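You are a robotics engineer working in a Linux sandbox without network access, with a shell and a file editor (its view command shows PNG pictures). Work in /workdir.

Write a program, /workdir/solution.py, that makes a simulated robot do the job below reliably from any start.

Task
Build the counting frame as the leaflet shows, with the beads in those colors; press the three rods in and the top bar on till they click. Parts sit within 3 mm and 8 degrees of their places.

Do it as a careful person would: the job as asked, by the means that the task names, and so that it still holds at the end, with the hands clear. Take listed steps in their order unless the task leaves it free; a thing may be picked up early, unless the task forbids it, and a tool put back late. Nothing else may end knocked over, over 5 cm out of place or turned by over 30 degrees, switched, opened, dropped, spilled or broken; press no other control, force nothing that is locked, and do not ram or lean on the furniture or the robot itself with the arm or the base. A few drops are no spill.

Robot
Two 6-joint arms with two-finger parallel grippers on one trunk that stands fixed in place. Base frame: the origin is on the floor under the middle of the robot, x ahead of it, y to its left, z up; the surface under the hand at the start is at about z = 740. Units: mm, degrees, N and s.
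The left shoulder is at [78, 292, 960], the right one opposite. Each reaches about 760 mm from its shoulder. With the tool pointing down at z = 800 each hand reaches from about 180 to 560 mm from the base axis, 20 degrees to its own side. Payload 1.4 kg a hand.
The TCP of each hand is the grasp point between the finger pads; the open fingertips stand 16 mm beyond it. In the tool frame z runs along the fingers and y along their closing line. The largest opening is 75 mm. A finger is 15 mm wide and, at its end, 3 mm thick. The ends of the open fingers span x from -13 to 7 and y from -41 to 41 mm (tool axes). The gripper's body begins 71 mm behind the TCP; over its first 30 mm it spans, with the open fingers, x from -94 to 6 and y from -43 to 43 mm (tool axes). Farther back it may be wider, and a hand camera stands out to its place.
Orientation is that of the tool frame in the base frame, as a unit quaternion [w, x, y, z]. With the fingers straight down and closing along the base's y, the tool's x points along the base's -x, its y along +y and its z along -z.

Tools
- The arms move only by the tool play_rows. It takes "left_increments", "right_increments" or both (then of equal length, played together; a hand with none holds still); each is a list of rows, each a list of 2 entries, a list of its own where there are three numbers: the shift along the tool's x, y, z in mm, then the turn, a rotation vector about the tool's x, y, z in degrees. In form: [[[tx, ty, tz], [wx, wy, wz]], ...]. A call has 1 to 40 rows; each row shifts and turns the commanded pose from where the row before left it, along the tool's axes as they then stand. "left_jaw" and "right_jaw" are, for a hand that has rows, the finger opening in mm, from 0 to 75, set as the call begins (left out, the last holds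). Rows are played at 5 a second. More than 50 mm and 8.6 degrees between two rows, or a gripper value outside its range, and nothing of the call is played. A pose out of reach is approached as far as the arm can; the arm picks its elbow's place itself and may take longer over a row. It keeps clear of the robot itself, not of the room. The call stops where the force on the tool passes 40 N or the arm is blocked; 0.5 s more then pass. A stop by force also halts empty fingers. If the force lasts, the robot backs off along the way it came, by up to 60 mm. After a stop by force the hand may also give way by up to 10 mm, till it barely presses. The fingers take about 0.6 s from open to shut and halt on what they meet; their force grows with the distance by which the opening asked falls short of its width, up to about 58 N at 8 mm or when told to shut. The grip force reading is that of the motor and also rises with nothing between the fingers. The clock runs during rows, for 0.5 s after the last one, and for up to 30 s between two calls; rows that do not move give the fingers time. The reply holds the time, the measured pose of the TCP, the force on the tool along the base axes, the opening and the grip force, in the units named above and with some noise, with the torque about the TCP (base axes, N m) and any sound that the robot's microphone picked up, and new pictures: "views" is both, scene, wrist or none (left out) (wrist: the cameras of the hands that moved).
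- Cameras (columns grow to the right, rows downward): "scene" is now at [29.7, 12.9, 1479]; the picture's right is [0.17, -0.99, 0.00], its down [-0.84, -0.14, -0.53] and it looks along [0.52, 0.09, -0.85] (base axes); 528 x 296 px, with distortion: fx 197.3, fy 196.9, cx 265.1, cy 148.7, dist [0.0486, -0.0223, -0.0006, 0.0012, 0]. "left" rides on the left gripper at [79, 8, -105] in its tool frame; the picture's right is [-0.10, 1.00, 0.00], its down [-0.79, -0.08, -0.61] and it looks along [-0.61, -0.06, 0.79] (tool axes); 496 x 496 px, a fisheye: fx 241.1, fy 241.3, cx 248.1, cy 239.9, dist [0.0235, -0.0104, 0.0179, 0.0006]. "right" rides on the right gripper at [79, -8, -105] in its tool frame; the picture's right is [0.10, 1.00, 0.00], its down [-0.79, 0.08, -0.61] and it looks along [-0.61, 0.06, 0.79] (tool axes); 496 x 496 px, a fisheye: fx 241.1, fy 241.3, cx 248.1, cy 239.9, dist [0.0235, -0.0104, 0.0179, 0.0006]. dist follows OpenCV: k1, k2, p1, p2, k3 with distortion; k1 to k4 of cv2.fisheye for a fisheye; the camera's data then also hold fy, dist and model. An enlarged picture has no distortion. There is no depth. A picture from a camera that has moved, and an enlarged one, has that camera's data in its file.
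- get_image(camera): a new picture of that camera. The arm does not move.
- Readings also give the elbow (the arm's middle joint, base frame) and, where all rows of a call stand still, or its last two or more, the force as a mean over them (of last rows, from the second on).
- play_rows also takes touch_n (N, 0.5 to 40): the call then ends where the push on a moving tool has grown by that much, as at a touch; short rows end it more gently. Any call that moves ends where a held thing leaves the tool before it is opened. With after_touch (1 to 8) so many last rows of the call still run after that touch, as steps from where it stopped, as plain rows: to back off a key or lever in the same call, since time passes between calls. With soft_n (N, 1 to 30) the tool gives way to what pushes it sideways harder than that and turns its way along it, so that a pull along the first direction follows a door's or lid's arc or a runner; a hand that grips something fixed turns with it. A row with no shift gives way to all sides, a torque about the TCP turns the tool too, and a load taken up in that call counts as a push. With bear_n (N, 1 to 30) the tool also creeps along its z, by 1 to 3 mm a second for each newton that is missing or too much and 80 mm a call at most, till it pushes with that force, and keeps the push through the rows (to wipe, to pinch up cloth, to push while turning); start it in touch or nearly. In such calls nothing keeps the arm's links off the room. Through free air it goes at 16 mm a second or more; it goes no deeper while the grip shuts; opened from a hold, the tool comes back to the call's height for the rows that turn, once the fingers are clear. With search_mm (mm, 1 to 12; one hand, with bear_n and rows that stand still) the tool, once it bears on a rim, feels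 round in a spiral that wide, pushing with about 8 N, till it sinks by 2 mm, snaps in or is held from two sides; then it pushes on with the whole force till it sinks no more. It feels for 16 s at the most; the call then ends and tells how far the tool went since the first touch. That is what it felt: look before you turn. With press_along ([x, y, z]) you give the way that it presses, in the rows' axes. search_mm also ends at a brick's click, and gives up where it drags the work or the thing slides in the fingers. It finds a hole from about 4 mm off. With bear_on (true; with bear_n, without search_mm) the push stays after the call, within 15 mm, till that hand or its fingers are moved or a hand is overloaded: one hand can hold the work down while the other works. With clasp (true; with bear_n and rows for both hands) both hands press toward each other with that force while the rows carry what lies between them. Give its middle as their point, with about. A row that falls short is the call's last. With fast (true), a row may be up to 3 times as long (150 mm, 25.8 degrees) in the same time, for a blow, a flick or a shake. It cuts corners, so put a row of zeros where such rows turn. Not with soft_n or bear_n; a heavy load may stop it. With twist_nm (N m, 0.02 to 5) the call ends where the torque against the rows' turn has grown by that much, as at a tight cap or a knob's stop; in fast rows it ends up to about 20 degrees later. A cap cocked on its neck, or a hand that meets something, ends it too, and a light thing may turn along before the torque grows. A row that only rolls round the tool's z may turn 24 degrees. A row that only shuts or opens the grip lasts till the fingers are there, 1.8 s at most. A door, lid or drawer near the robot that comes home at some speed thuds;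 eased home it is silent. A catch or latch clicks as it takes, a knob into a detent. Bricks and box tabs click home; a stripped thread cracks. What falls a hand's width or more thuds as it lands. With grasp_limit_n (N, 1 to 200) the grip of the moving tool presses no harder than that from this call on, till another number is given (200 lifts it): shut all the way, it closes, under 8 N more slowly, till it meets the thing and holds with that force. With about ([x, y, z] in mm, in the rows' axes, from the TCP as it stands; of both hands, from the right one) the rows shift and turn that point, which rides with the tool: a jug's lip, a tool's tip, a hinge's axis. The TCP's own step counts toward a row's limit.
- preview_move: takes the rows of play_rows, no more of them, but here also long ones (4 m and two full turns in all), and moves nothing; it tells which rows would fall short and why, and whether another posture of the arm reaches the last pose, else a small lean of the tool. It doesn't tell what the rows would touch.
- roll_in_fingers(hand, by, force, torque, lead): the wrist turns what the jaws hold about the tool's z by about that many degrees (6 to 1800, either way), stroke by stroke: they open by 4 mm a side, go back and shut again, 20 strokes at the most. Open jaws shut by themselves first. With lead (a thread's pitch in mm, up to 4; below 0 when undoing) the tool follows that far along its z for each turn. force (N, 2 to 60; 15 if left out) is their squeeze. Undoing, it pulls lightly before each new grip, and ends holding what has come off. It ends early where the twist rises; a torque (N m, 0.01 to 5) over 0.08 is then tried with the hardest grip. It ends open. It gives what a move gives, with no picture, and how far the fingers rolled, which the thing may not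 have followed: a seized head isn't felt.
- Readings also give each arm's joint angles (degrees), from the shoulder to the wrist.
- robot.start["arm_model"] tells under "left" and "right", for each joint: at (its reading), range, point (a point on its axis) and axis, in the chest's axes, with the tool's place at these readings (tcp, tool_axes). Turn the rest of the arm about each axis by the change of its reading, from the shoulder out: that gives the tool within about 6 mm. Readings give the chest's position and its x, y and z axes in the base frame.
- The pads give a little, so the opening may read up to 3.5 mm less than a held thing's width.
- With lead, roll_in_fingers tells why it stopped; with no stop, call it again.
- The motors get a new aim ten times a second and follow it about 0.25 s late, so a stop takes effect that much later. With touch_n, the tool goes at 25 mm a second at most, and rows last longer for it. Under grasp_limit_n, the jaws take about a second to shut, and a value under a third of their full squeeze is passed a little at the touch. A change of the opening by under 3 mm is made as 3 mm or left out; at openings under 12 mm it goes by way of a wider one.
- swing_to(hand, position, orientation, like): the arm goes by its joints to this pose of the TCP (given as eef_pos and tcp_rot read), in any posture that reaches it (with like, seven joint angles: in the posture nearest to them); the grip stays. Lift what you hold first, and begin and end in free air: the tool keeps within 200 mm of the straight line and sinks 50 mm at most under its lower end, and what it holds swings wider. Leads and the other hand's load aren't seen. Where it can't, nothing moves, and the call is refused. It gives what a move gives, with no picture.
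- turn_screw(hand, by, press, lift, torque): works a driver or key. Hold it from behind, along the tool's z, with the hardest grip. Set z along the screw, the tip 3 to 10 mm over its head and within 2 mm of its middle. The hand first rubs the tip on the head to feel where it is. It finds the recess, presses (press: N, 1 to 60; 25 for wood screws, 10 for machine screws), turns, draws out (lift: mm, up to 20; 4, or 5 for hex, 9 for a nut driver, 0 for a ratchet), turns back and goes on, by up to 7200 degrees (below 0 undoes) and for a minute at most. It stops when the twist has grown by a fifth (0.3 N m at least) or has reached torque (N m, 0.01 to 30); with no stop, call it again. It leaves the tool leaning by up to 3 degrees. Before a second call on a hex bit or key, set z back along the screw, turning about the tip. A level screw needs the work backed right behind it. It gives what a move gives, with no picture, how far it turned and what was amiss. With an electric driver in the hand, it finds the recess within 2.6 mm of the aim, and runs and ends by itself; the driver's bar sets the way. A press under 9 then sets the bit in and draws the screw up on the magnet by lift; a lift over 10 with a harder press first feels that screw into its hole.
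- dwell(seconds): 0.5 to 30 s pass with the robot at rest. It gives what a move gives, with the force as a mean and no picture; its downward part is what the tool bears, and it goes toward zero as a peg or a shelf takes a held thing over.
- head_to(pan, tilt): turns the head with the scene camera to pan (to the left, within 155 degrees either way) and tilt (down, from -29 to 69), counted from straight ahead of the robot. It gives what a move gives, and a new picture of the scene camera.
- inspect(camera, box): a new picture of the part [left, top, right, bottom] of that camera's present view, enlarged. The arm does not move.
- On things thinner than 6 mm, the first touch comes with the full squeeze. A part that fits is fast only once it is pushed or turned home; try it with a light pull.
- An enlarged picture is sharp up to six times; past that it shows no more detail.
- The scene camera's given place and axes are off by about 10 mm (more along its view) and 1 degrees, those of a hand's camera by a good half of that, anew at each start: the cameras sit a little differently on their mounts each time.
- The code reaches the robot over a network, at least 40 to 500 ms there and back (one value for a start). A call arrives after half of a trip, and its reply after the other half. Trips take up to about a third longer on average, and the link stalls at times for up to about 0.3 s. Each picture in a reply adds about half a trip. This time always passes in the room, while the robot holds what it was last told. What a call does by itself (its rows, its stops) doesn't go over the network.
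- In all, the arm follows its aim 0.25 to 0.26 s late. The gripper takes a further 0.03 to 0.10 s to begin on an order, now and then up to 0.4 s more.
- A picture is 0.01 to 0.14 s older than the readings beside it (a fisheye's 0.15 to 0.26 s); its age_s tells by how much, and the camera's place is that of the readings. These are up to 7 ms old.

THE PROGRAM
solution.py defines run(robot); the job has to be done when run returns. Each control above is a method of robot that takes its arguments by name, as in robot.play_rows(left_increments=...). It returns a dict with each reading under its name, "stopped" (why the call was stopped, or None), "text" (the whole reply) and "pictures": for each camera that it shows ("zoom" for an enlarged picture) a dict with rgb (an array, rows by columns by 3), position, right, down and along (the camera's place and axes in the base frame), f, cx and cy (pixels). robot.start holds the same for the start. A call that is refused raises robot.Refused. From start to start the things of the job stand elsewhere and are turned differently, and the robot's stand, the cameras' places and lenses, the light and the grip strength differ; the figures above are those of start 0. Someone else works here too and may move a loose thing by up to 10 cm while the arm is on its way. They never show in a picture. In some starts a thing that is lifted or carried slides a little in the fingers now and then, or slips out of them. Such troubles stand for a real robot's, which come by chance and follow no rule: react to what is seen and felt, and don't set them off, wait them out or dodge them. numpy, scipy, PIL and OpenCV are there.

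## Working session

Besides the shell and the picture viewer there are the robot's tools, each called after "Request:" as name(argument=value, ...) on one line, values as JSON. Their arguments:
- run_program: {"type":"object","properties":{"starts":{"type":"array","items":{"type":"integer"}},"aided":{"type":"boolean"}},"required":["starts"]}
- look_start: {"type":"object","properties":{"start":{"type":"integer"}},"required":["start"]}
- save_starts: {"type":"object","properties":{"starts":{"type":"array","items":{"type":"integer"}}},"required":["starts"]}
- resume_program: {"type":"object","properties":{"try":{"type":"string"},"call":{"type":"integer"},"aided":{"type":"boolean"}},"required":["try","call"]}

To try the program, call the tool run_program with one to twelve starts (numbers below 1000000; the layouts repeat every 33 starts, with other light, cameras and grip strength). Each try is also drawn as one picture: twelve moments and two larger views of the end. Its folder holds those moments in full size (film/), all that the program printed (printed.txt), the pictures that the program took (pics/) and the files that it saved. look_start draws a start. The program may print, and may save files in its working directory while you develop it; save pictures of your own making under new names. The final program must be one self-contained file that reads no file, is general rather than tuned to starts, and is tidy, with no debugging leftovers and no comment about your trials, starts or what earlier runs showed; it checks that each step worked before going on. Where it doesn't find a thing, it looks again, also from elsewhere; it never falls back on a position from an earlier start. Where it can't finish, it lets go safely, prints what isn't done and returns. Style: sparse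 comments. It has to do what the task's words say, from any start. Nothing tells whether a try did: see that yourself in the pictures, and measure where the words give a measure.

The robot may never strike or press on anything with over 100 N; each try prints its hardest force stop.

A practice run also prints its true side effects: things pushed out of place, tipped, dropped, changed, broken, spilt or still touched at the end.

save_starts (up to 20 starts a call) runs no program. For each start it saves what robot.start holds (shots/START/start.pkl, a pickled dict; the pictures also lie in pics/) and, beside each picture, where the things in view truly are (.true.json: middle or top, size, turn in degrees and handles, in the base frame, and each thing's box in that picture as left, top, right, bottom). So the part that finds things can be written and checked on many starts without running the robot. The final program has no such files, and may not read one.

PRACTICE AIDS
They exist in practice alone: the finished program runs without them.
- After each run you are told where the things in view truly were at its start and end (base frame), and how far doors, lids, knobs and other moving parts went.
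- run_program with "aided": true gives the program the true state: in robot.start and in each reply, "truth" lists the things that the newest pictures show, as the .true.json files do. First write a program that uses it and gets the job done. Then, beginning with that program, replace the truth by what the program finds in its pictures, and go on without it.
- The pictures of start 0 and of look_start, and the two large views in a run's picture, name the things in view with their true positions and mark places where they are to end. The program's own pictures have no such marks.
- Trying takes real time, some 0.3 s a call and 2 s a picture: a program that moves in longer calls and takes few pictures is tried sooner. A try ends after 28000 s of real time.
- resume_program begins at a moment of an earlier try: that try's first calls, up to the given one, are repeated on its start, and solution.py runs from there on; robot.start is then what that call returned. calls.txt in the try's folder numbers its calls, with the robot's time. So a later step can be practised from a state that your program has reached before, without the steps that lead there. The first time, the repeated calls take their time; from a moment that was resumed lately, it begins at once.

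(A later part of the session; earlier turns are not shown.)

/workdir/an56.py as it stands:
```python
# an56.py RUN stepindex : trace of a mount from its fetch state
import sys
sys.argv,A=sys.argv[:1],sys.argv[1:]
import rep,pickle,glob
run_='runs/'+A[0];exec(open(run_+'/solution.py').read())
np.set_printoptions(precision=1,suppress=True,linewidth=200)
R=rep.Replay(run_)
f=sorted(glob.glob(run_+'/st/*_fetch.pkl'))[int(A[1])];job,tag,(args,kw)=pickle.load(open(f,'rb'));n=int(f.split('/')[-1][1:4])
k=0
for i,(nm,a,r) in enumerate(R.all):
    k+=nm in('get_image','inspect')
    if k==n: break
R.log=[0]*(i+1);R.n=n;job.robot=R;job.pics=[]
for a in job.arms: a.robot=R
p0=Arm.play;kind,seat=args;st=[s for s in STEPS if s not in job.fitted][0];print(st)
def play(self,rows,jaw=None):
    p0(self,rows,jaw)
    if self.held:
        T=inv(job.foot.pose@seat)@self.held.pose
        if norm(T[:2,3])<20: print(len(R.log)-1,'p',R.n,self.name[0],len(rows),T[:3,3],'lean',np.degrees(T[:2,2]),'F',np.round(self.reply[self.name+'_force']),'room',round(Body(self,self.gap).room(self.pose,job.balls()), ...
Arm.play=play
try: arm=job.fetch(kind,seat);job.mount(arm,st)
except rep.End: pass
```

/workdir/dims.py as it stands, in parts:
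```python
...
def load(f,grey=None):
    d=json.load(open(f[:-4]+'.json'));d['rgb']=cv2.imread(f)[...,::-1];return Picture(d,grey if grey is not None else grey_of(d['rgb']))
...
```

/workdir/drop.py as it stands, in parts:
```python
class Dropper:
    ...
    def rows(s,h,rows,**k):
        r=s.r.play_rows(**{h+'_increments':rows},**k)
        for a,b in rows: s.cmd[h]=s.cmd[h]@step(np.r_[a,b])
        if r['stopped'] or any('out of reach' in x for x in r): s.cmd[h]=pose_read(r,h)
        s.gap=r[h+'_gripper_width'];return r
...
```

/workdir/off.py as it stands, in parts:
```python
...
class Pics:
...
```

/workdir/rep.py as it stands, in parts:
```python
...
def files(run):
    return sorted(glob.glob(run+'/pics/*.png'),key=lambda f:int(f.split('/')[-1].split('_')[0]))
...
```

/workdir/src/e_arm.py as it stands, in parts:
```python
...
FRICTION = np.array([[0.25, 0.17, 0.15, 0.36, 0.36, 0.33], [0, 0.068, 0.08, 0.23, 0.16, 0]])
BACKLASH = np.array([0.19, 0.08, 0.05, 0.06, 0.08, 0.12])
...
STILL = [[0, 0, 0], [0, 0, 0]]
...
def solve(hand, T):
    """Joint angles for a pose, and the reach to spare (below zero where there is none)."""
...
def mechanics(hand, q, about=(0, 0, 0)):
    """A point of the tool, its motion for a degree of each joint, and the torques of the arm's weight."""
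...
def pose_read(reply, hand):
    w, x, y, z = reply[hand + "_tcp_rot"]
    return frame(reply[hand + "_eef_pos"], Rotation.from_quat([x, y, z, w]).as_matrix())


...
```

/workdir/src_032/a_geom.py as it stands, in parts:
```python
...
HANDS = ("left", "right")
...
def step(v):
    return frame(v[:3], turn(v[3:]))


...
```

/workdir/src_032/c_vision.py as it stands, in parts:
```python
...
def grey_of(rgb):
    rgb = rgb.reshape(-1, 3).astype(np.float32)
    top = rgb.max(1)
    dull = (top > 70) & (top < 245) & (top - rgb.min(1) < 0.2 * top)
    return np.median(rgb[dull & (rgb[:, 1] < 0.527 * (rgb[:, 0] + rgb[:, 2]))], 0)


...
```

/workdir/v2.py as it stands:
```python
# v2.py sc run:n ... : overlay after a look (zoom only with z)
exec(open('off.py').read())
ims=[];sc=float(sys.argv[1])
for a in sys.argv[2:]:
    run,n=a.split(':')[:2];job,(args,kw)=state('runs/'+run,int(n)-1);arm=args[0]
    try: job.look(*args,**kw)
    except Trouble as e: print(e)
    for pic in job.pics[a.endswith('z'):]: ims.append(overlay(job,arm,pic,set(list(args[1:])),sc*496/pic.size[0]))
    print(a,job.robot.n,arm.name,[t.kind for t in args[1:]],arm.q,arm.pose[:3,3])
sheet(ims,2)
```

```bash
cd /workdir && export OMP_NUM_THREADS=1 OPENBLAS_NUM_THREADS=1; (python rep.py runs/032_start113 >/dev/null; python rep.py runs/032_start99 >/dev/null) & (python rep.py runs/032_start112 > /dev/null; python rep.py runs/032_start116 > /dev/null); wait; python an56.py 032_start112 -1 | cut -c1-200;  python an56.py 032_start116 -1 | cut -c1-200; python v2.py 1.3 032_start113:133 032_start113:131
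```

```text
('bar', 1, 0)
470 p 130 r 19 [-0.1  0.8 25.3] lean [0. 0.] F [6. 2. 1.] room 18.2 q [ 22.  42.  60.  68.  70. -59.] own [-0.5  0.  11.7]
473 p 132 r 4 [ 0.7 -0.7 17.8] lean [0.1 0.1] F [8. 3. 1.] room 11.3 q [ 22.  41.  62.  65.  70. -58.] own [ 0.2 -0.  11.5]
474 p 132 r 3 [-1.4  0.7 23.3] lean [ 0.4 -0.4] F [-4. -2. -2.] room 15.7 q [ 22.  41.  61.  66.  70. -58.] own [ 0.2 -0.  11.5]
475 p 132 r 3 [-0.1 -1.6 14.4] lean [-0.1  0.5] F [-1.  0.  0.] room 7.8 q [ 22.  41.  62.  65.  70. -58.] own [ 0.2 -0.  11.5]
476 p 132 r 3 [-0.9 -0.2 19.3] lean [0.1 0.2] F [-3. -1. -2.] room 12.1 q [ 22.  41.  61.  66.  70. -58.] own [ 0.2 -0.  11.5]
477 p 132 r 7 [-0.7  1.4 11.4] lean [ 0.5 -1.1] F [3. 2. 6.] room 4.7 q [ 22.  40.  65.  62.  70. -58.] own [ 0.2 -0.  11.5]
478 p 132 r 4 [-1.1  0.8 11.7] lean [ 0.3 -0.5] F [-4. -3.  2.] room 5.1 q [ 22.  41.  64.  63.  70. -58.] own [ 0.2 -0.  11.5]
n 479 p 132 r 4 [-0.8  0.7 11.5] lean [ 0.2 -0.2] F [1. 1. 4.] room 5.3 q [ 22.  41.  64.  64.  70. -58.] own [ 0.2 -0.  11.5]
n 480 p 132 r 4 [-0.2 -0.2 11.5] lean [0.1 0.2] F [-2.  1.  2.] room 5.7 q [ 22.  41.  63.  64.  70. -58.] own [ 0.2 -0.  11.5]
n 481 p 132 r 4 [-0.4  1.7 10.7] lean [ 0.2 -0.3] F [-2. -0.  3.] room 4.3 q [ 22.  41.  63.  64.  70. -58.] own [ 0.2 -0.  11.5]
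n 482 p 132 r 4 [-0.  -0.4 11.4] lean [0.1 0.2] F [3. 1. 5.] room 5.5 q [ 22.  41.  63.  64.  70. -58.] own [ 0.2 -0.  11.5]
n 483 p 132 r 4 [-0.4  1.6 10.6] lean [ 0.2 -0.3] F [-5. -2.  3.] room 4.4 q [ 22.  41.  63.  64.  70. -58.] own [ 0.2 -0.  11.5]
n 484 p 132 r 4 [-0.4 -0.5 11.7] lean [0.2 0.2] F [3. 0. 6.] room 5.4 q [ 22.  41.  63.  64.  70. -58.] own [ 0.2 -0.  11.5]
n 485 p 132 r 4 [ 0.2  3.1 12. ] lean [ 0.1 -0.6] F [-4.  2.  3.] room 5.6 q [ 22.  41.  63.  64.  70. -58.] own [ 0.2 -0.  11.5]
n 486 p 132 r 6 [0.5 0.8 0.8] lean [ 0.1 -0.1] F [3. 1. 6.] room 5.2 q [ 22.  41.  66.  62.  70. -58.] own [ 0.2 -0.  11.5]
487 p 132 r 4 [ 0.7  0.4 -1.2] lean [ 0.1 -0. ] F [ 3.  0. 11.] room 5.6 q [ 22.  41.  66.  61.  70. -58.] own [ 0.2 -0.  11.5]
F6 488 p 132 r 6 [ 0.6  0.3 -0.8] lean [ 0.2 -0.1] F [-3. -2.  1.] room 5.7 q [ 22.  41.  66.  61.  70. -58.] own [ 0.2 -0.  11.5]
489 p 132 r 3 [ 0.6  0.2 -0.8] lean [ 0.2 -0.1] F [-2. -1.  1.] room 7.8 q [ 22.  41.  66.  61.  70. -58.] own [ 0.2 -0.  11.5]
('bar', 1, 0)
475 p 122 r 16 [-2.7 -0.1 23.1] lean [ 0.5 -0.3] F [-7. -1. -2.] room 10.8 q [ 17.  56.  42.  65.  44. -68.] own [ 2.9  0.  12.3]
478 p 124 r 3 [-1.2 -0.3 18.3] lean [0.2 0.1] F [-1.  1.  1.] room 6.3 q [ 17.  56.  42.  64.  44. -69.] own [ 3.2 -0.  12.4]
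479 p 124 r 3 [-1.2 -0.1 17.3] lean [ 0.2 -0.1] F [-6. -1. -2.] room 5.9 q [ 17.  56.  42.  64.  44. -69.] own [ 3.2 -0.  12.4]
480 p 124 r 3 [-0.9  0.3 16.5] lean [ 0.1 -0.4] F [4. 2. 0.] room 5.4 q [ 17.  56.  42.  64.  44. -68.] own [ 3.2 -0.  12.4]
481 p 124 r 3 [-0.1  0.6 17.3] lean [ 0.1 -0.4] F [ 2.  0. -2.] room 5.6 q [ 17.  56.  42.  64.  43. -68.] own [ 3.2 -0.  12.4]
482 p 124 r 7 [ 0.7 -0.3 10.9] lean [-0.2  0.6] F [ 5. -0.  2.] room 5.6 q [ 17.  55.  46.  60.  43. -68.] own [ 3.2 -0.  12.4]
483 p 124 r 4 [-0.2  1.6 11.6] lean [ 0.2 -0.7] F [-10.  -3.   0.] room 4.1 q [ 17.  56.  44.  63.  44. -68.] own [ 3.2 -0.  12.4]
n 484 p 124 r 4 [ 0.5 -1.3 10.8] lean [ 0.1 -0.1] F [ 6. -0.  5.] room 4.9 q [ 17.  56.  43.  62.  44. -68.] own [ 3.2 -0.  12.4]
n 485 p 124 r 4 [0.  0.3 5.9] lean [ 0.3 -0.8] F [8. 2. 2.] room 5.3 q [ 17.  57.  44.  62.  44. -68.] own [ 3.2 -0.  12.4]
n 486 p 124 r 4 [ 0.6 -0.8  1.4] lean [ 0.  -0.1] F [5. 1. 0.] room 5.3 q [ 17.  56.  46.  60.  44. -68.] own [ 3.2 -0.  12.4]
487 p 124 r 4 [-0.1  0.1 -0.2] lean [ 0.2 -0.1] F [6. 0. 5.] room 5.5 q [ 17.  56.  47.  59.  44. -68.] own [ 3.2 -0.  12.4]
488 p 124 r 4 [-1.4  0.7 -2.1] lean [ 0.7 -0.4] F [-4. -0.  5.] room 4.5 q [ 17.  56.  47.  59.  44. -68.] own [ 3.2 -0.  12.4]
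489 p 124 r 4 [-1.9  0.4 -3. ] lean [ 0.9 -0.6] F [ 3.  1. 12.] room 4.4 q [ 17.  56.  46.  60.  44. -69.] own [ 3.2 -0.  12.4]
F14 490 p 124 r 6 [ 0.1 -0.5  0.1] lean [0.1 0.1] F [-3. -1. -1.] room 5.5 q [ 17.  56.  47.  59.  44. -69.] own [ 3.2 -0.  12.4]
491 p 124 r 3 [ 0.9 -3.4  5.4] lean [-0.1  0.9] F [6. 1. 0.] room 5.4 q [ 17.  56.  46.  59.  44. -69.] own [ 3.2 -0.  12.4]
retry bar p133 the bar part is not where it was
032_start113:133 133 right ['bar', 'foot'] [ 18.2  48.2  53.3  72.6  75.4 105.1] [513.7 -68.6 923.6]
032_start113:131 131 right ['bar'] [ 45.3  43.6  89.5  56.2  99.2 -45.3] [350.9 -96.9 804.2]
```

View /workdir/tmp/m.png

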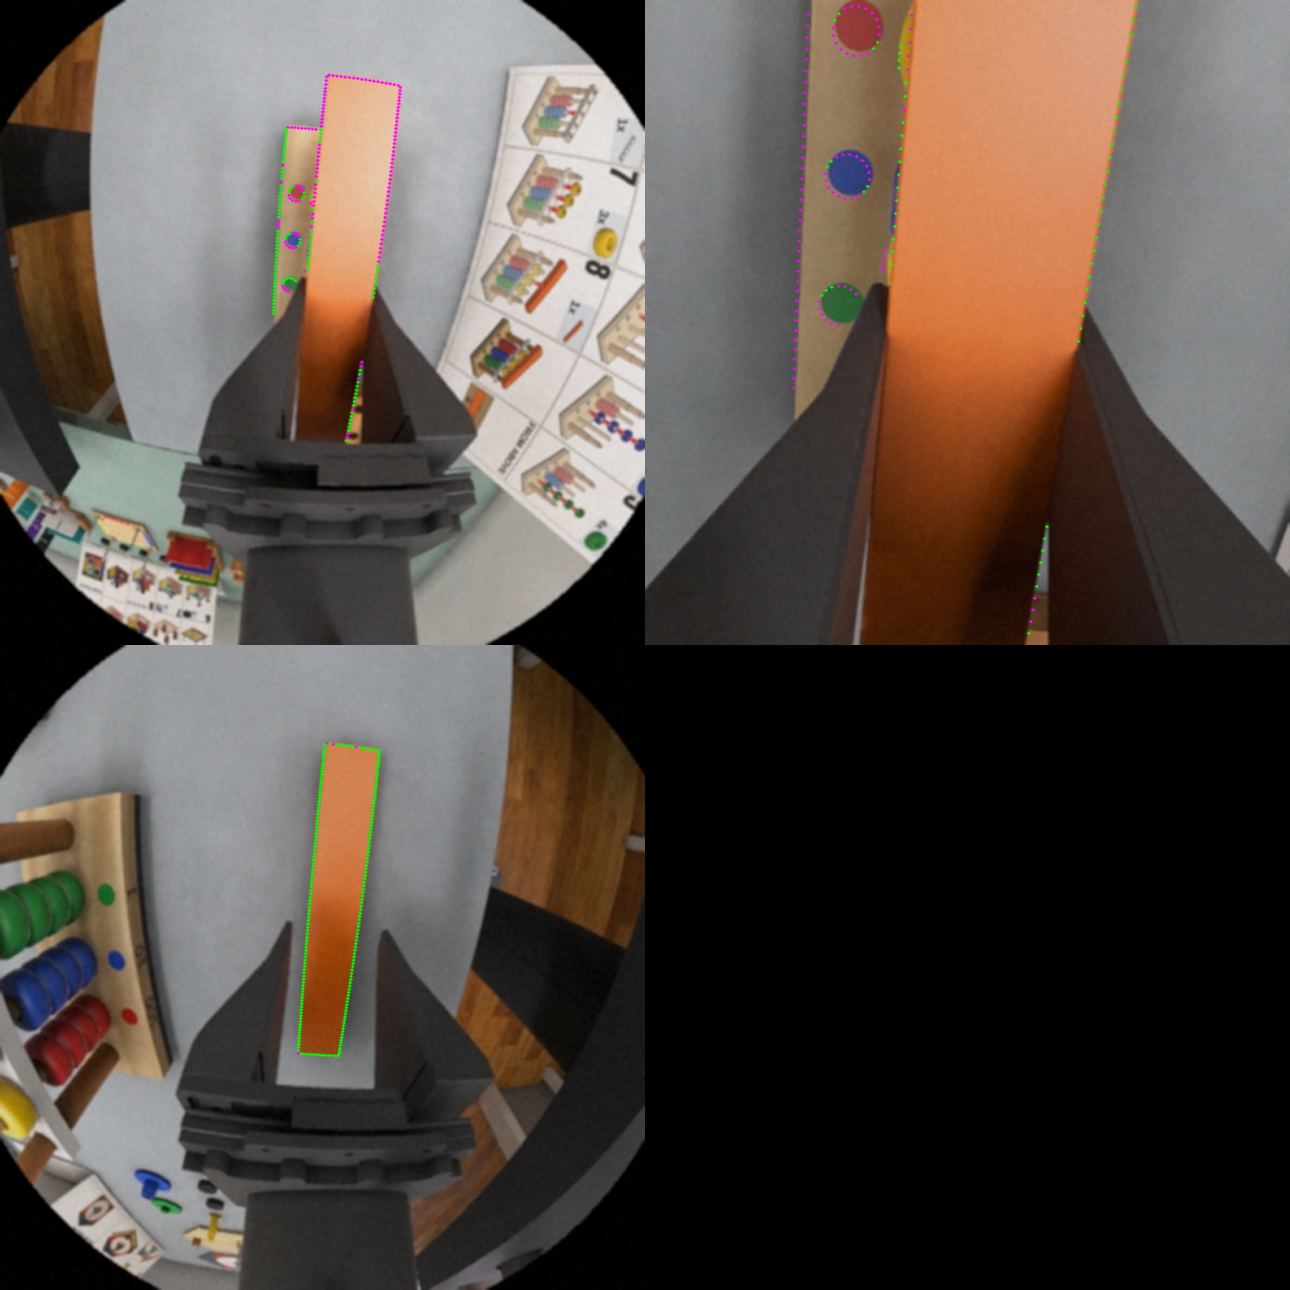

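```bash
cd /workdir && export OMP_NUM_THREADS=1 OPENBLAS_NUM_THREADS=1; cat > an64.py <<'EOF'
exec(open('off.py').read())
np.set_printoptions(precision=2)
def rows_of(run):
    L=pickle.load(open(f'runs/{run}/log.pkl','rb'));cmd={h:pose_read(L[0][2],h) for h in HANDS};out={h:[] for h in HANDS}
    q0={h:solve(h,cmd[h])[0] for h in HANDS}
    for i,(n,k,r) in enumerate(L):
        if n!='play_rows': continue
        h='right' if 'right_increments' in k else 'left';rows=k[h+'_increments'];path=[solve(h,cmd[h])[0]]
        for t,w in rows: cmd[h]=cmd[h]@step(np.r_[t,w]);path.append(solve(h,cmd[h])[0])
        q=solve(h,pose_read(r,h))[0]
        if r['stopped']: cmd[h]=pose_read(r,h)
        else: out[h].append(dict(i=i,path=np.array(path),q=q,q0=q0[h],go=rows[-1]==STILL and rows[0]!=STILL,n=len(rows)))
        q0[h]=q
    return out
if __name__=='__main__':
  for run in sys.argv[1:]:
    for h,R in rows_of(run).items():
        R=[r for r in R if r['go']]
        if len(R)<30: continue
        band=np.array([BACKLASH+FRICTION[0]+FRICTION[1]*np.abs(mechanics(h,r['q'])[2]) for r in R])
        e=np.array([r['path'][-1]-r['q'] for r in R]);res=[];small=[]
        last=np.array([[ (lambda d:d[np.abs(d)>1e-4][-2:].sum())(np.diff(r['path'][:,j])) for j in range(6)] for r in R])
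        n=np.array([r['n'] for r in R])
        for j in range(6):
            k=(np.abs(last[:,j])>.3)
            A=np.c_[np.sign(last[k,j])*band[k,j],np.ones(k.sum())];c=np.linalg.lstsq(A,e[k,j],rcond=None)[0]
            res.append((c[0],np.std(e[k,j]-A@c)))
            k&=n<=3;small.append(np.mean((e[k,j]-c[1])*np.sign(last[k,j])/band[k,j]) if k.sum()>3 else np.nan)
        res=np.array(res);print(run[4:],h[0],len(R),'ratio',res[:,0],'sd',res[:,1],'small',np.array(small))
EOF
python an64.py $(cd runs; ls -d 032_*); python - <<'EOF'
exec(open('/workdir/off.py').read())
P=Pics('runs/032_start113',0);im=cv2.imread(P.files[131])
for y in range(62,250,15):
    x=int(280-(y-70)*.12);p=im[y-1:y+2,x-1:x+2,::-1].mean((0,1));print(y,p,cv2.cvtColor(p[None,None].astype(np.float32)/255,cv2.COLOR_RGB2HSV)[0,0]*(1,100,100))
print(grey_of(im[...,::-1]))
EOF
```

```text
start100 l 48 ratio [0.42 0.74 0.98 0.92 0.76 0.63] sd [0.14 0.43 0.47 0.44 0.24 0.2 ] small [0.3  0.71 1.01 1.07 0.05 0.28]
start100 r 239 ratio [0.63 0.74 0.86 0.86 0.87 0.68] sd [0.15 0.47 0.66 0.59 0.27 0.23] small [0.33 0.38 0.67 1.04 0.87 0.56]
start101 l 85 ratio [0.62 0.76 0.65 0.61 0.81 0.81] sd [0.14 0.33 0.38 0.31 0.18 0.19] small [ nan 0.47 0.49 0.41 1.03 0.52]
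start101 r 167 ratio [0.6  0.71 0.78 0.93 0.97 0.72] sd [0.18 0.39 0.51 0.36 0.19 0.17] small [0.39 0.45 0.73 0.55 0.66 0.57]
start102 l 189 ratio [0.58 0.8  0.82 0.71 0.73 0.66] sd [0.15 0.43 0.38 0.35 0.19 0.2 ] small [0.35 0.4  0.75 0.7  0.64 0.58]
start102 r 69 ratio [0.61 0.85 0.85 0.93 0.84 0.57] sd [0.13 0.28 0.44 0.39 0.22 0.16] small [ nan 0.74 0.76 0.8  0.43  nan]
start105 r 239 ratio [0.53 0.79 0.87 0.79 0.9  0.62] sd [0.13 0.44 0.65 0.44 0.23 0.18] small [0.34 0.45 0.39 0.4  0.47 0.54]
start106 r 225 ratio [0.65 0.93 1.01 0.97 0.88 0.81] sd [0.27 0.61 0.75 0.47 0.22 0.28] small [0.31 0.38 0.76 0.86 0.72 0.58]
start108 l 118 ratio [0.67 0.67 0.98 0.92 0.76 0.7 ] sd [0.15 0.52 0.6  0.52 0.25 0.16] small [0.62 0.46 1.05 1.29 0.53 0.6 ]
start108 r 165 ratio [0.73 0.87 0.93 0.87 0.71 0.87] sd [0.23 0.37 0.71 0.47 0.21 0.26] small [0.4  0.63 0.44 0.54 0.67 0.55]
start109 l 31 ratio [0.46 0.97 0.77 0.84 0.64 0.9 ] sd [0.15 0.29 0.35 0.33 0.15 0.15] small [ nan  nan 0.93 0.93 0.77  nan]
start109 r 212 ratio [0.48 0.84 0.83 0.83 0.85 0.76] sd [0.15 0.34 0.42 0.38 0.18 0.24] small [0.59 0.56 1.05 0.76 0.66 0.66]
start112 l 45 ratio [0.48 0.92 0.71 0.86 1.02 0.65] sd [0.18 0.22 0.5  0.38 0.21 0.19] small [0.5  0.92 0.73 0.71 1.07  nan]
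start112 r 208 ratio [0.5  0.77 0.9  0.98 0.95 0.86] sd [0.13 0.33 0.35 0.34 0.25 0.2 ] small [0.52 0.52 0.68 0.73 0.67 0.84]
start113 l 44 ratio [0.74 0.71 0.85 0.89 0.96 0.55] sd [0.19 0.4  0.51 0.42 0.12 0.16] small [ nan  nan  nan 0.1   nan 0.48]
start113 r 238 ratio [0.78 0.83 0.84 0.91 0.98 0.74] sd [0.26 0.51 0.81 0.52 0.26 0.26] small [0.59 0.53 0.77 1.1  0.78 0.46]
start116 l 69 ratio [0.62 0.77 0.68 0.75 1.03 0.71] sd [0.12 0.26 0.37 0.4  0.18 0.15] small [0.45 0.68 0.8  1.13 1.33 0.74]
start116 r 200 ratio [0.49 0.8  0.86 0.91 0.96 0.86] sd [0.13 0.46 0.63 0.43 0.24 0.21] small [0.33 0.47 0.52 0.97 0.8  0.29]
start117 l 115 ratio [0.78 0.79 0.88 0.94 0.93 0.64] sd [0.13 0.4  0.4  0.34 0.19 0.19] small [0.61 0.37 0.56 0.69 0.7  0.63]
start117 r 136 ratio [0.59 0.81 0.66 0.81 0.87 0.68] sd [0.18 0.5  0.76 0.53 0.21 0.21] small [0.41 0.54 0.22 0.27 0.48 0.77]
start99 l 129 ratio [0.42 0.73 0.94 0.92 0.94 0.62] sd [0.15 0.35 0.48 0.45 0.17 0.2 ] small [0.36 0.77 0.77 0.64 0.77 0.62]
start99 r 125 ratio [0.65 0.8  0.86 0.94 0.89 0.78] sd [0.13 0.41 0.67 0.44 0.22 0.19] small [0.67 0.3  0.3  0.52 0.75 0.6 ]
62 [217.7 175.1 132.9] [29.9 38.9 85.4]
77 [218.2 179.7 137.8] [31.2 36.9 85.6]
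92 [217.  181.3 139.6] [32.4 35.7 85.1]
107 [221.6 186.8 146.2] [32.3 34.  86.9]
122 [220.9 185.4 144.8] [32.1 34.5 86.6]
137 [219.7 184.  144.3] [31.6 34.3 86.1]
152 [216.8 180.  140.3] [31.1 35.3 85. ]
167 [218.8 179.3 137.4] [30.9 37.2 85.8]
182 [218.4 171.8 127. ] [29.4 41.9 85.7]
197 [218.9 164.  115.4] [28.2 47.3 85.8]
212 [219.  155.9 102. ] [27.6 53.4 85.9]
227 [219.8 142.3  85.6] [25.4 61.1 86.2]
242 [203.3 106.2  46.3] [22.9 77.2 79.7]
[166. 172. 166.]
```

```bash
cd /workdir && ls && cat build.sh && wc -l src/* && diff -r src src_032 && echo same
```

```text
__pycache__
a_.py
an1.py
an10.py
an11.py
an12.py
an13.py
an14.py
an15.py
an16.py
an17.py
an18.py
an2.py
an20.py
an21.py
an22.py
an23.py
an24.py
an25.py
an26.py
an27.py
an28.py
an29.py
an3.py
an30.py
an31.py
an32.py
an4.py
an40.py
an41.py
an42.py
an43.py
an44.py
an5.py
an50.py
an51.py
an52.py
an53.py
an54.py
an55.py
an56.py
an57.py
an58.py
an59.py
an6.py
an60.py
an61.py
an62.py
an63.py
an64.py
an7.py
an8.py
an9.py
b2.py
bench.py
build.sh
cal.py
cmds.py
dev.py
dims.py
dims2.py
drop.py
dry.py
e1.py
e10.py
e2.py
e3.py
e4.py
e5.py
e6.py
e7.py
e8.py
e9.py
e_.py
ed.py
exp_cal.py
explib.py
fing.py
fr.py
kin.py
kin0.py
lg.py
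mk.sh
mont.py
near.py
off.py
pics
pl.py
pl2.py
rep.py
rods.py
runs
seats.py
shares.py
shots
solution.py
src
src_018
src_023
src_027
src_028
src_030
src_031
src_032
start0
sv.py
t1.py
t2.py
t3.py
t4.py
t5.py
t6.py
t7.py
tmp
tr.py
v.py
v2.py
v3.py
v4.py
xl.py
#!/bin/bash
# build.sh [extra files] -> solution.py ; build.sh final -> without #dbg lines
cd /workdir
if [ "$1" = final ]; then cat src/*.py | grep -v '#dbg$' > solution.py; else cat src/*.py "$@" > solution.py; fi
python -m py_compile solution.py
   136 src/a_geom.py
   305 src/c_vision.py
   136 src/d_models.py
   273 src/e_arm.py
   387 src/f_world.py
   382 src/g_plan.py
   607 src/h_job.py
  2226 total
same
```

```bash
cd /workdir && cat src/a_geom.py src/c_vision.py
```

```text
"""Builds the counting frame: rods, beads, middle beam, yellow beads, top bar."""
import functools
import itertools

import cv2
import numpy as np
from scipy.spatial import ConvexHull, cKDTree
from scipy.spatial.transform import Rotation

TABLE = 740.0
HANDS = ("left", "right")
SIDE = {"left": 1, "right": -1}
UP = np.array([0.0, 0.0, 1.0])
norm = np.linalg.norm


# ---------------------------------------------------------------- geometry

def spin(axis, degrees):
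    c, s = np.cos(np.radians(degrees)), np.sin(np.radians(degrees))
    i, j = (axis + 1) % 3, (axis + 2) % 3
    R = np.eye(3)
    R[i, i], R[i, j], R[j, i], R[j, j] = c, -s, s, c
    return R


def frame(p=(0, 0, 0), R=None):
    T = np.eye(4)
    T[:3, 3] = p
    if R is not None:
        T[:3, :3] = R
    return T


def flat(x, y, z, yaw=0.0):
    return frame((x, y, z), spin(2, yaw))


def inv(T):
    return frame(-T[:3, :3].T @ T[:3, 3], T[:3, :3].T)


def carry(T, P):
    return np.asarray(P, float) @ T[:3, :3].T + T[:3, 3]


def turn(degrees):
    return cv2.Rodrigues(np.radians(np.array(degrees, float)))[0]


def turn_of(R):
    return np.degrees(Rotation.from_matrix(R).as_rotvec())


def step(v):
    return frame(v[:3], turn(v[3:]))


def step_of(T):
    return np.r_[T[:3, 3], turn_of(T[:3, :3])]


def shifted(T, by):
    return frame(T[:3, 3] + by, T[:3, :3])


def raised(T, by):
    return shifted(T, UP * by)


def between(A, B, s):
    R = A[:3, :3] @ turn(s * turn_of(A[:3, :3].T @ B[:3, :3]))
    return frame((1 - s) * A[:3, 3] + s * B[:3, 3], R)


def yaw_of(T):
    return np.degrees(np.arctan2(T[1, 0], T[0, 0]))


def wrap(a, period=360.0):
    return (a + period / 2) % period - period / 2


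def unit(v):
    return v / (norm(v, axis=-1, keepdims=True) + 1e-12)


def lean_of(T):
    return np.degrees(np.arccos(np.clip(T[2, 2], -1, 1)))


def aligning(a, b):
    """The least rotation that takes direction a to direction b."""
    c = np.cross(a, b)
    return turn(unit(c) * np.degrees(np.arctan2(norm(c), a @ b)))


def circle(r, z, x=0.0, y=0.0, n=32):
    a = np.arange(n) * 2 * np.pi / n
    return np.c_[x + r * np.cos(a), y + r * np.sin(a), np.full(n, float(z))]


def lathe(profile, x=0.0, y=0.0, n=32):
    return np.vstack([circle(r, z, x, y, n) for r, z in profile])


def block(xs, ys, zs):
    return np.array(list(itertools.product(xs, ys, zs)), float)


def oblong(x, y, z):
    return np.array([[-x, -y, z], [x, -y, z], [x, y, z], [-x, y, z]], float)


class Solid:
    """A convex body, for hiding and for clearance."""

    def __init__(self, points):
        planes = np.unique(ConvexHull(points).equations.round(4), axis=0)
        self.points, self.normals, self.offsets = points, planes[:, :3], planes[:, 3]
        self.centre = (points.min(0) + points.max(0)) / 2
        self.radius = norm(points - self.centre, axis=1).max()

    def distance(self, P):
        return (P @ self.normals.T + self.offsets).max(-1)

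    def hides(self, eye, P, margin):
        a = self.normals @ eye + self.offsets - margin
        d = (P - eye) @ self.normals.T
        d[np.abs(d) < 1e-9] = 1e-9
        t = -a / d
        enter = np.maximum(np.where(d < 0, t, 0).max(1), 0)
        leave = np.minimum(np.where(d > 0, t, 1).min(1), 1 - 2.0 / norm(P - eye, axis=1))
        return enter < leave


# ---------------------------------------------------------------- pictures

# hue from, hue to, least and most saturation, least brightness (grey is 1)
COLOURS = {
    "red": (-14, 11, 0.42, 2, 0.09),
    "blue": (210, 255, 0.40, 2, 0.09),
    "green": (98, 155, 0.36, 2, 0.07),
    "yellow": (41, 64, 0.52, 2, 0.22),
    "orange": (11, 29, 0.48, 2, 0.25),
    "brown": (13, 32, 0.42, 2, 0.18),
    "brass": (28, 54, 0.66, 2, 0.20),
    "tan": (27, 62, 0.19, 0.64, 0.42),
    "warm": (22, 62, 0.17, 2, 0.08),
    "white": (0, 360, -1, 0.17, 0.85),
}


def ramp(x, width):
    return np.clip(0.5 + x / width, 0, 1)


def grey_of(rgb):
    rgb = rgb.reshape(-1, 3).astype(np.float32)
    top = rgb.max(1)
    dull = (top > 70) & (top < 245) & (top - rgb.min(1) < 0.2 * top)
    return np.median(rgb[dull & (rgb[:, 1] < 0.527 * (rgb[:, 0] + rgb[:, 2]))], 0)


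def camera_read(data):
    u, _, vt = np.linalg.svd(np.array([data["right"], data["down"], data["along"]]).T)
    return frame(data["position"], u @ vt)


class Picture:
    def __init__(self, data, grey):
        self.full = 255 / grey.max()
        self.rgb = cv2.GaussianBlur(np.minimum(data["rgb"] / grey, self.full).astype(np.float32), (0, 0), 0.7)
        self.size = np.array(self.rgb.shape[1::-1])
        self.f = np.array([data["f"], data.get("fy", data["f"])])
        self.lens, self.k = data.get("model"), data.get("dist")
        self.c = np.array([data["cx"], data["cy"]]) - 0.5 * (self.lens == "fisheye")
        self.pose = self.read = camera_read(data)

    def bend(self, r):
        k, r2 = self.k, r * r
        if self.lens == "fisheye":
            return 1 + r2 * (k[0] + r2 * (k[1] + r2 * (k[2] + r2 * k[3])))
        return 1 + r2 * (k[0] + r2 * k[1]) if self.lens else np.ones_like(r)

    def pixels(self, P):
        """Pixels of points given in the camera's frame."""
        side = norm(P[..., :2], axis=-1) + 1e-9
        if self.lens == "fisheye":
            r = np.arctan2(side, P[..., 2])
        else:
            r = side / np.maximum(P[..., 2], 1e-3)
        return P[..., :2] * (r * self.bend(np.minimum(r, 1.5)) / side)[..., None] * self.f + self.c

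    def rays(self, uv):
        u = (np.asarray(uv, float) - self.c) / self.f
        r = bent = norm(u, axis=-1) + 1e-9
        for _ in range(8):
            r = bent / self.bend(r)
        angle = r if self.lens == "fisheye" else np.arctan(r)
        return np.concatenate([u * (np.sin(angle) / bent)[..., None], np.cos(angle)[..., None]], -1)

    def project(self, P):
        return self.pixels(carry(inv(self.pose), P))

    def on_level(self, uv, z):
        d = self.rays(uv) @ self.pose[:3, :3].T
        return self.pose[:3, 3] + d * (z - self.pose[2, 3]) / np.minimum(d[..., 2:], -1e-3)

    def shows(self, uv, rim=3):
        inside = ((uv >= rim) & (uv < self.size - 1 - rim)).all(-1)
        return inside & (norm(uv - self.c, axis=-1) < 272) if self.lens == "fisheye" else inside

    def sample(self, uv):
        return cv2.remap(self.rgb, uv.astype(np.float32), None, cv2.INTER_LINEAR,
                         borderMode=cv2.BORDER_REPLICATE)

    def likeness(self, rgb, colour):
        h, s, v = np.moveaxis(cv2.cvtColor(rgb, cv2.COLOR_RGB2HSV), -1, 0)
        if colour == "black":
            return ramp(0.65 - v, 0.3) * ramp(0.13 - s * v, 0.06)
        h0, h1, s0, s1, v0 = COLOURS[colour]
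        if colour == "orange":  # glare turns it pale yellow
            glare = ramp(v / self.full - 0.96, 0.04)
            h1, s0 = h1 + 22 * glare, s0 - 0.08 * glare
        hue = 1.0 if colour == "white" else ramp((h1 - h0) / 2 - np.abs(wrap(h - (h0 + h1) / 2)), 5)
        return hue * ramp(s - s0, 0.12) * ramp(s1 - s, 0.1) * ramp(v - v0, min(v0, 0.15))


class Edge:
    """The outline of a convex body or, given the way it faces, the rim of a flat patch or hole."""

    def __init__(self, points, colour, solid=0, facing=None, hole=False, heights=None, dense=1.0):
        self.points, self.colour, self.solid = points, colour, solid
        self.facing, self.hole, self.heights, self.dense = facing, hole, heights, dense
        self.centre = points.mean(0)

    def moved(self, T, solid):
        return Edge(carry(T, self.points), self.colour, self.solid + solid,
                    None if self.facing is None else T[:3, :3] @ self.facing, self.hole,
                    self.heights and tuple(np.add(self.heights, T[2, 3])), self.dense)

    def samples(self, eye, f):
        """Points along the edge, and points a little off the coloured side."""
        if self.facing is not None and unit(eye - self.centre) @ self.facing < (0.15 if self.hole else 0.04):
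            return np.zeros((2, 0, 3))
        along = unit(self.centre - eye)
        across = aligning(UP, along)[:, :2]
        d = self.points - eye
        plane = (d @ across) / np.maximum(d @ along, 1.0)[:, None]
        ring = cv2.convexHull(plane.astype(np.float32) * 1000, returnPoints=False).ravel()
        if len(ring) < 3:
            return np.zeros((2, 0, 3))
        a, b = d[ring], d[np.roll(ring, -1)]
        normals = unit(np.cross(a, b)) * (1 if self.hole else -1)
        normals *= np.sign(np.sum(np.cross(a, b) @ along))
        ends = np.cumsum(norm(unit(b) - unit(a), axis=1))
        n = int(np.clip(self.dense * ends[-1] * f / 5, 14, 90 * self.dense))
        at = (np.arange(n) + 0.5) / n * ends[-1]
        i = np.searchsorted(ends, at)
        begins = np.r_[0, ends[:-1]]
        s = ((at - begins[i]) / (ends[i] - begins[i]))[:, None]
        ra, rb = norm(a[i], axis=1)[:, None], norm(b[i], axis=1)[:, None]
        s = s * ra / (s * ra + (1 - s) * rb)
        P = eye + a[i] * (1 - s) + b[i] * s
        keep = np.ones(n, bool)
        if self.heights:
            keep = (P[:, 2] > self.heights[0]) & (P[:, 2] < self.heights[1])
        return np.array([P, P + normals[i] * 0.1])[:, keep]


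def visible_edges(pic, model, T, screens):
    """Unhidden edge points of a model at T (camera frame), their pixels, normals and colours."""
    eye = inv(T)[:3, 3]
    parts = [e.samples(eye, pic.f[0]) for e in model.edges]
    P, Q = np.concatenate(parts, 1)
    index = np.repeat(np.arange(len(parts)), [p.shape[1] for p in parts])
    C = carry(T, P)
    uv = pic.pixels(C)
    keep = pic.shows(uv) & (C[:, 2] > 15)
    own = np.array([e.solid for e in model.edges])[index]
    for i, solid in enumerate(model.solids):
        keep &= (own == i) | ~solid.hides(eye, P, 0.4)
    for solid, to_solid, margin in screens:
        if keep.any():
            keep[keep] = ~solid.hides(to_solid[:3, 3], carry(to_solid, C[keep]), margin)
    normal = unit(pic.pixels(carry(T, Q[keep])) - uv[keep])
    return P[keep], uv[keep], normal, np.array([e.colour for e in model.edges])[index[keep]]


def find_edges(pic, uv, normal, colours, reach, rim):
    """How far along each normal its edge lies (px), how well it shows, and whether it could."""
    pitch = max(0.5, reach.max() / 28)
    half, gap, deep = (max(1, round(px / pitch)) for px in (1.0, 2.0, max(rim, 2.0)))
    n = int(np.ceil(reach.max() / pitch)) + deep + 1
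    t = np.arange(-n, n + 1) * pitch
    line = uv[:, None] + t[:, None] * normal[:, None]
    side = normal[:, None, ::-1] * [1, -1]
    rgb = (pic.sample(line - side) + pic.sample(line) + pic.sample(line + side)) / 3
    change = np.roll(rgb, half, 1) - np.roll(rgb, -half, 1)
    strength = norm(change, axis=2)
    score, blind = np.zeros_like(strength), rgb[:, n].max(1) < 0.12
    for colour in set(colours):
        k = colours == colour
        like = pic.likeness(rgb[k], colour)
        inner, outer = np.maximum(np.roll(like, gap, 1), 0.7 * np.roll(like, deep, 1)), np.roll(like, -gap, 1)
        blind[k] |= np.minimum(inner, outer)[:, n] > 0.5
        if colour in ("white", "black"):
            strength[k] = np.maximum(change[k].sum(2) * (0.6 if colour == "white" else -0.6), 0)
            outer = outer * 0.3
        if colour == "warm":
            tint = rgb[k] / (rgb[k].mean(2, keepdims=True) + 0.05)
            strength[k] = 2 * norm(np.roll(tint, half, 1) - np.roll(tint, -half, 1), axis=2)
        score[k] = strength[k] / (strength[k] + 0.25) * inner * (1 - 0.8 * outer)
    peak = (strength >= np.roll(strength, 1, 1)) & (strength > np.roll(strength, -1, 1))
    score *= peak & (np.abs(t) <= reach[:, None])
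    best = (score * np.exp(-0.7 * (t / reach[:, None]) ** 2)).argmax(1).clip(1, 2 * n - 1)
    rows = np.arange(len(uv))
    a, b, c = (strength[rows, best + i] for i in (-1, 0, 1))
    offset = t[best] + pitch * np.clip(0.5 * (a - c) / np.minimum(a - 2 * b + c, -1e-6), -1, 1)
    return offset, np.clip((score[rows, best] - 0.04) / 0.3, 0, 1), blind


class Fit:
    """A model's pose in the camera's frame, fitted to the edges in pictures from one place.

    The seventh unknown is how far all edges seem to lie outward, in pixels.
    """

    def __init__(self, pics, model, guess, cover, screens=(), reach=6.0, start=np.zeros(6)):
        prior = np.pad(np.linalg.inv(cover), (0, 1))
        prior[6, 6] = 1 / model.blur**2
        self.pose, self.share, self.count = guess, 0.0, 0
        T = guess @ step(start)
        for mm in [reach * 0.6**i for i in range(8) if reach * 0.6**i > 1.2] + [1.2, 1.0]:
            found = list(filter(None, (self.measure(pic, model, T, screens, mm) for pic in pics)))
            if not found:
                return
            J, offset, weight, blind, scale = (np.concatenate(x) for x in zip(*found))
            drift, v = np.r_[step_of(inv(guess) @ T), 0], np.zeros(7)
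            for width in (0.7, 0.45, 0.3, 0.2, 0.2):
                soft = np.maximum(scale * width, 0.45)
                w = weight / (1 + ((offset - J @ v) / soft) ** 2) ** 2 / (2 * soft) ** 2
                info = J.T @ (J * w[:, None])
                v = np.linalg.solve(info + prior, J.T @ (w * offset) - prior @ drift)
            T = T @ step(v[:6])
        hit = (weight > 0.15) & (np.abs(offset - J @ v) < np.maximum(0.9, 0.45 * scale))
        self.pose, self.count = T, int(hit.sum())
        due, ways = np.where(blind & ~hit, 0.35, 1), np.abs(unit(J[:, :3])) > 0.1
        self.share = min(self.count / due.sum(), 0.2 + ((hit * 1.0 @ ways + 1) / (due @ ways + 1)).min())
        self.info = info[:6, :6] - np.outer(info[6, :6], info[6, :6]) / (info[6, 6] + prior[6, 6])
        self.pull = (self.info + prior[:6, :6]) @ step_of(inv(guess) @ T)

    @staticmethod
    def measure(pic, model, T, screens, mm):
        P, uv, normal, colours = visible_edges(pic, model, T, screens)
        if len(P) < 6:
            return None
        per_mm = pic.f[0] / norm(carry(T, P), axis=1)
        scale = np.maximum(mm * per_mm, 2.0)
        J = [((pic.pixels(carry(T @ step(e * 0.02), P)) - uv) * normal).sum(1) / 0.02
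             for e in np.eye(6)]
        return np.transpose(J + [np.ones(len(P))]), *find_edges(pic, uv, normal, colours, scale, per_mm.mean()), scale

    def finding(self, floor):
        """W and r such that W times the step from the guess is r, with unit noise."""
        value, axes = np.linalg.eigh(self.info)
        value, axes = value[value > 1e-3], axes[:, value > 1e-3]
        noise = np.diag(max(1.0, self.count / 60) / value) + axes.T @ np.diag(np.square(floor)) @ axes
        white = np.linalg.inv(np.linalg.cholesky(noise))
        return white @ axes.T, white @ (axes.T @ self.pull / value)


def shows_ferrule(pics, T):
    """Whether the lower end of a rod at T (camera frame) is of a deeper colour than its wood."""
    P = carry(T, block((-2, 2), (-2, 2), np.array([5, 8, 11, 25, 30, 35]) - ROD / 2))
    for pic in pics:
        if pic.shows(pic.pixels(P)).all():
            s = cv2.cvtColor(pic.sample(pic.pixels(P).reshape(4, 6, 2)), cv2.COLOR_RGB2HSV)[..., 1]
            return s[:, :3].mean() > s[:, 3:].mean() + 0.12
    return False


class TopView:
    """Pictures from one place, laid out on a level just over the table."""

    CORNER, CELL, SHAPE, LEVEL = np.array([150.0, -660.0]), 2.0, (350, 620), TABLE + 10

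    def __init__(self, pics):
        P = self.place(np.moveaxis(np.indices(self.SHAPE), 0, -1))
        P = np.dstack([P, np.full(self.SHAPE, self.LEVEL)])
        self.pic, self.then, self.rgb = pics[0], pics[0].pose, np.zeros(P.shape, np.float32)
        for pic in pics:
            C = carry(inv(pic.pose), P)
            uv = pic.pixels(C)
            shown = pic.shows(uv, 1) & (C[..., 2] > 20)
            self.rgb[shown] = pic.sample(uv)[shown]

    def place(self, cells):
        return self.CORNER + np.asarray(cells) * self.CELL

    def peaks(self, score, least, apart, most):
        score = score.copy()
        for _ in range(most):
            i, j = np.unravel_index(score.argmax(), score.shape)
            if score[i, j] < least:
                return
            yield i, j
            cv2.circle(score, (int(j), int(i)), int(apart), -1, -1)

    def at_height(self, xy, z):
        """Where a point of this view lies, by the camera's pose as it is now believed."""
        ray = self.pic.pose[:3, :3] @ carry(inv(self.then), (*xy, self.LEVEL))
        return (self.pic.pose[:3, 3] + ray * (z - self.pic.pose[2, 3]) / ray[2])[:2]

    def discs(self, colour, most=9):
        r = norm(np.indices((31, 31)) - 15, axis=0) * self.CELL
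        inner, outer = (r > 7) & (r < 15), (r > 23) & (r < 28)
        kernel = inner / inner.sum() - 1.2 * outer / outer.sum()
        score = cv2.filter2D(self.pic.likeness(self.rgb, colour), -1, kernel.astype(np.float32))
        return [flat(*self.at_height(self.place(cell), TABLE + 8), TABLE + 8)
                for cell in self.peaks(score, 0.35, 26 / self.CELL, most)]

    def oblongs(self, colour, length, width, top, most=6):
        """Likely places (x, y and yaw) of a box of this colour and size."""
        like = self.pic.likeness(self.rgb, colour)
        if colour == "white":
            like *= ramp(self.rgb.min(2) - 1.15, 0.3)
        like = cv2.resize(like, None, fx=0.5, fy=0.5, interpolation=cv2.INTER_AREA)
        u, v = (np.indices((67, 67)) - 33) * 2 * self.CELL
        scores, yaws = [], np.arange(0, 180, 4.0)
        for a in np.radians(yaws):
            out = np.maximum(np.abs(u * np.cos(a) + v * np.sin(a)) - length / 2,
                             np.abs(v * np.cos(a) - u * np.sin(a)) - width / 2)
            inner, outer = ramp(-out, 4), ramp(6 - np.abs(out - 12), 4)
            scores.append(cv2.filter2D(like, -1, (inner / inner.sum() - outer / outer.sum())))
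        scores = np.array(scores)
        return [(*self.at_height(self.place((2 * i + 0.5, 2 * j + 0.5)), top), yaws[scores[:, i, j].argmax()])
                for i, j in self.peaks(scores.max(0), 0.25, 20 / self.CELL, most)]
```

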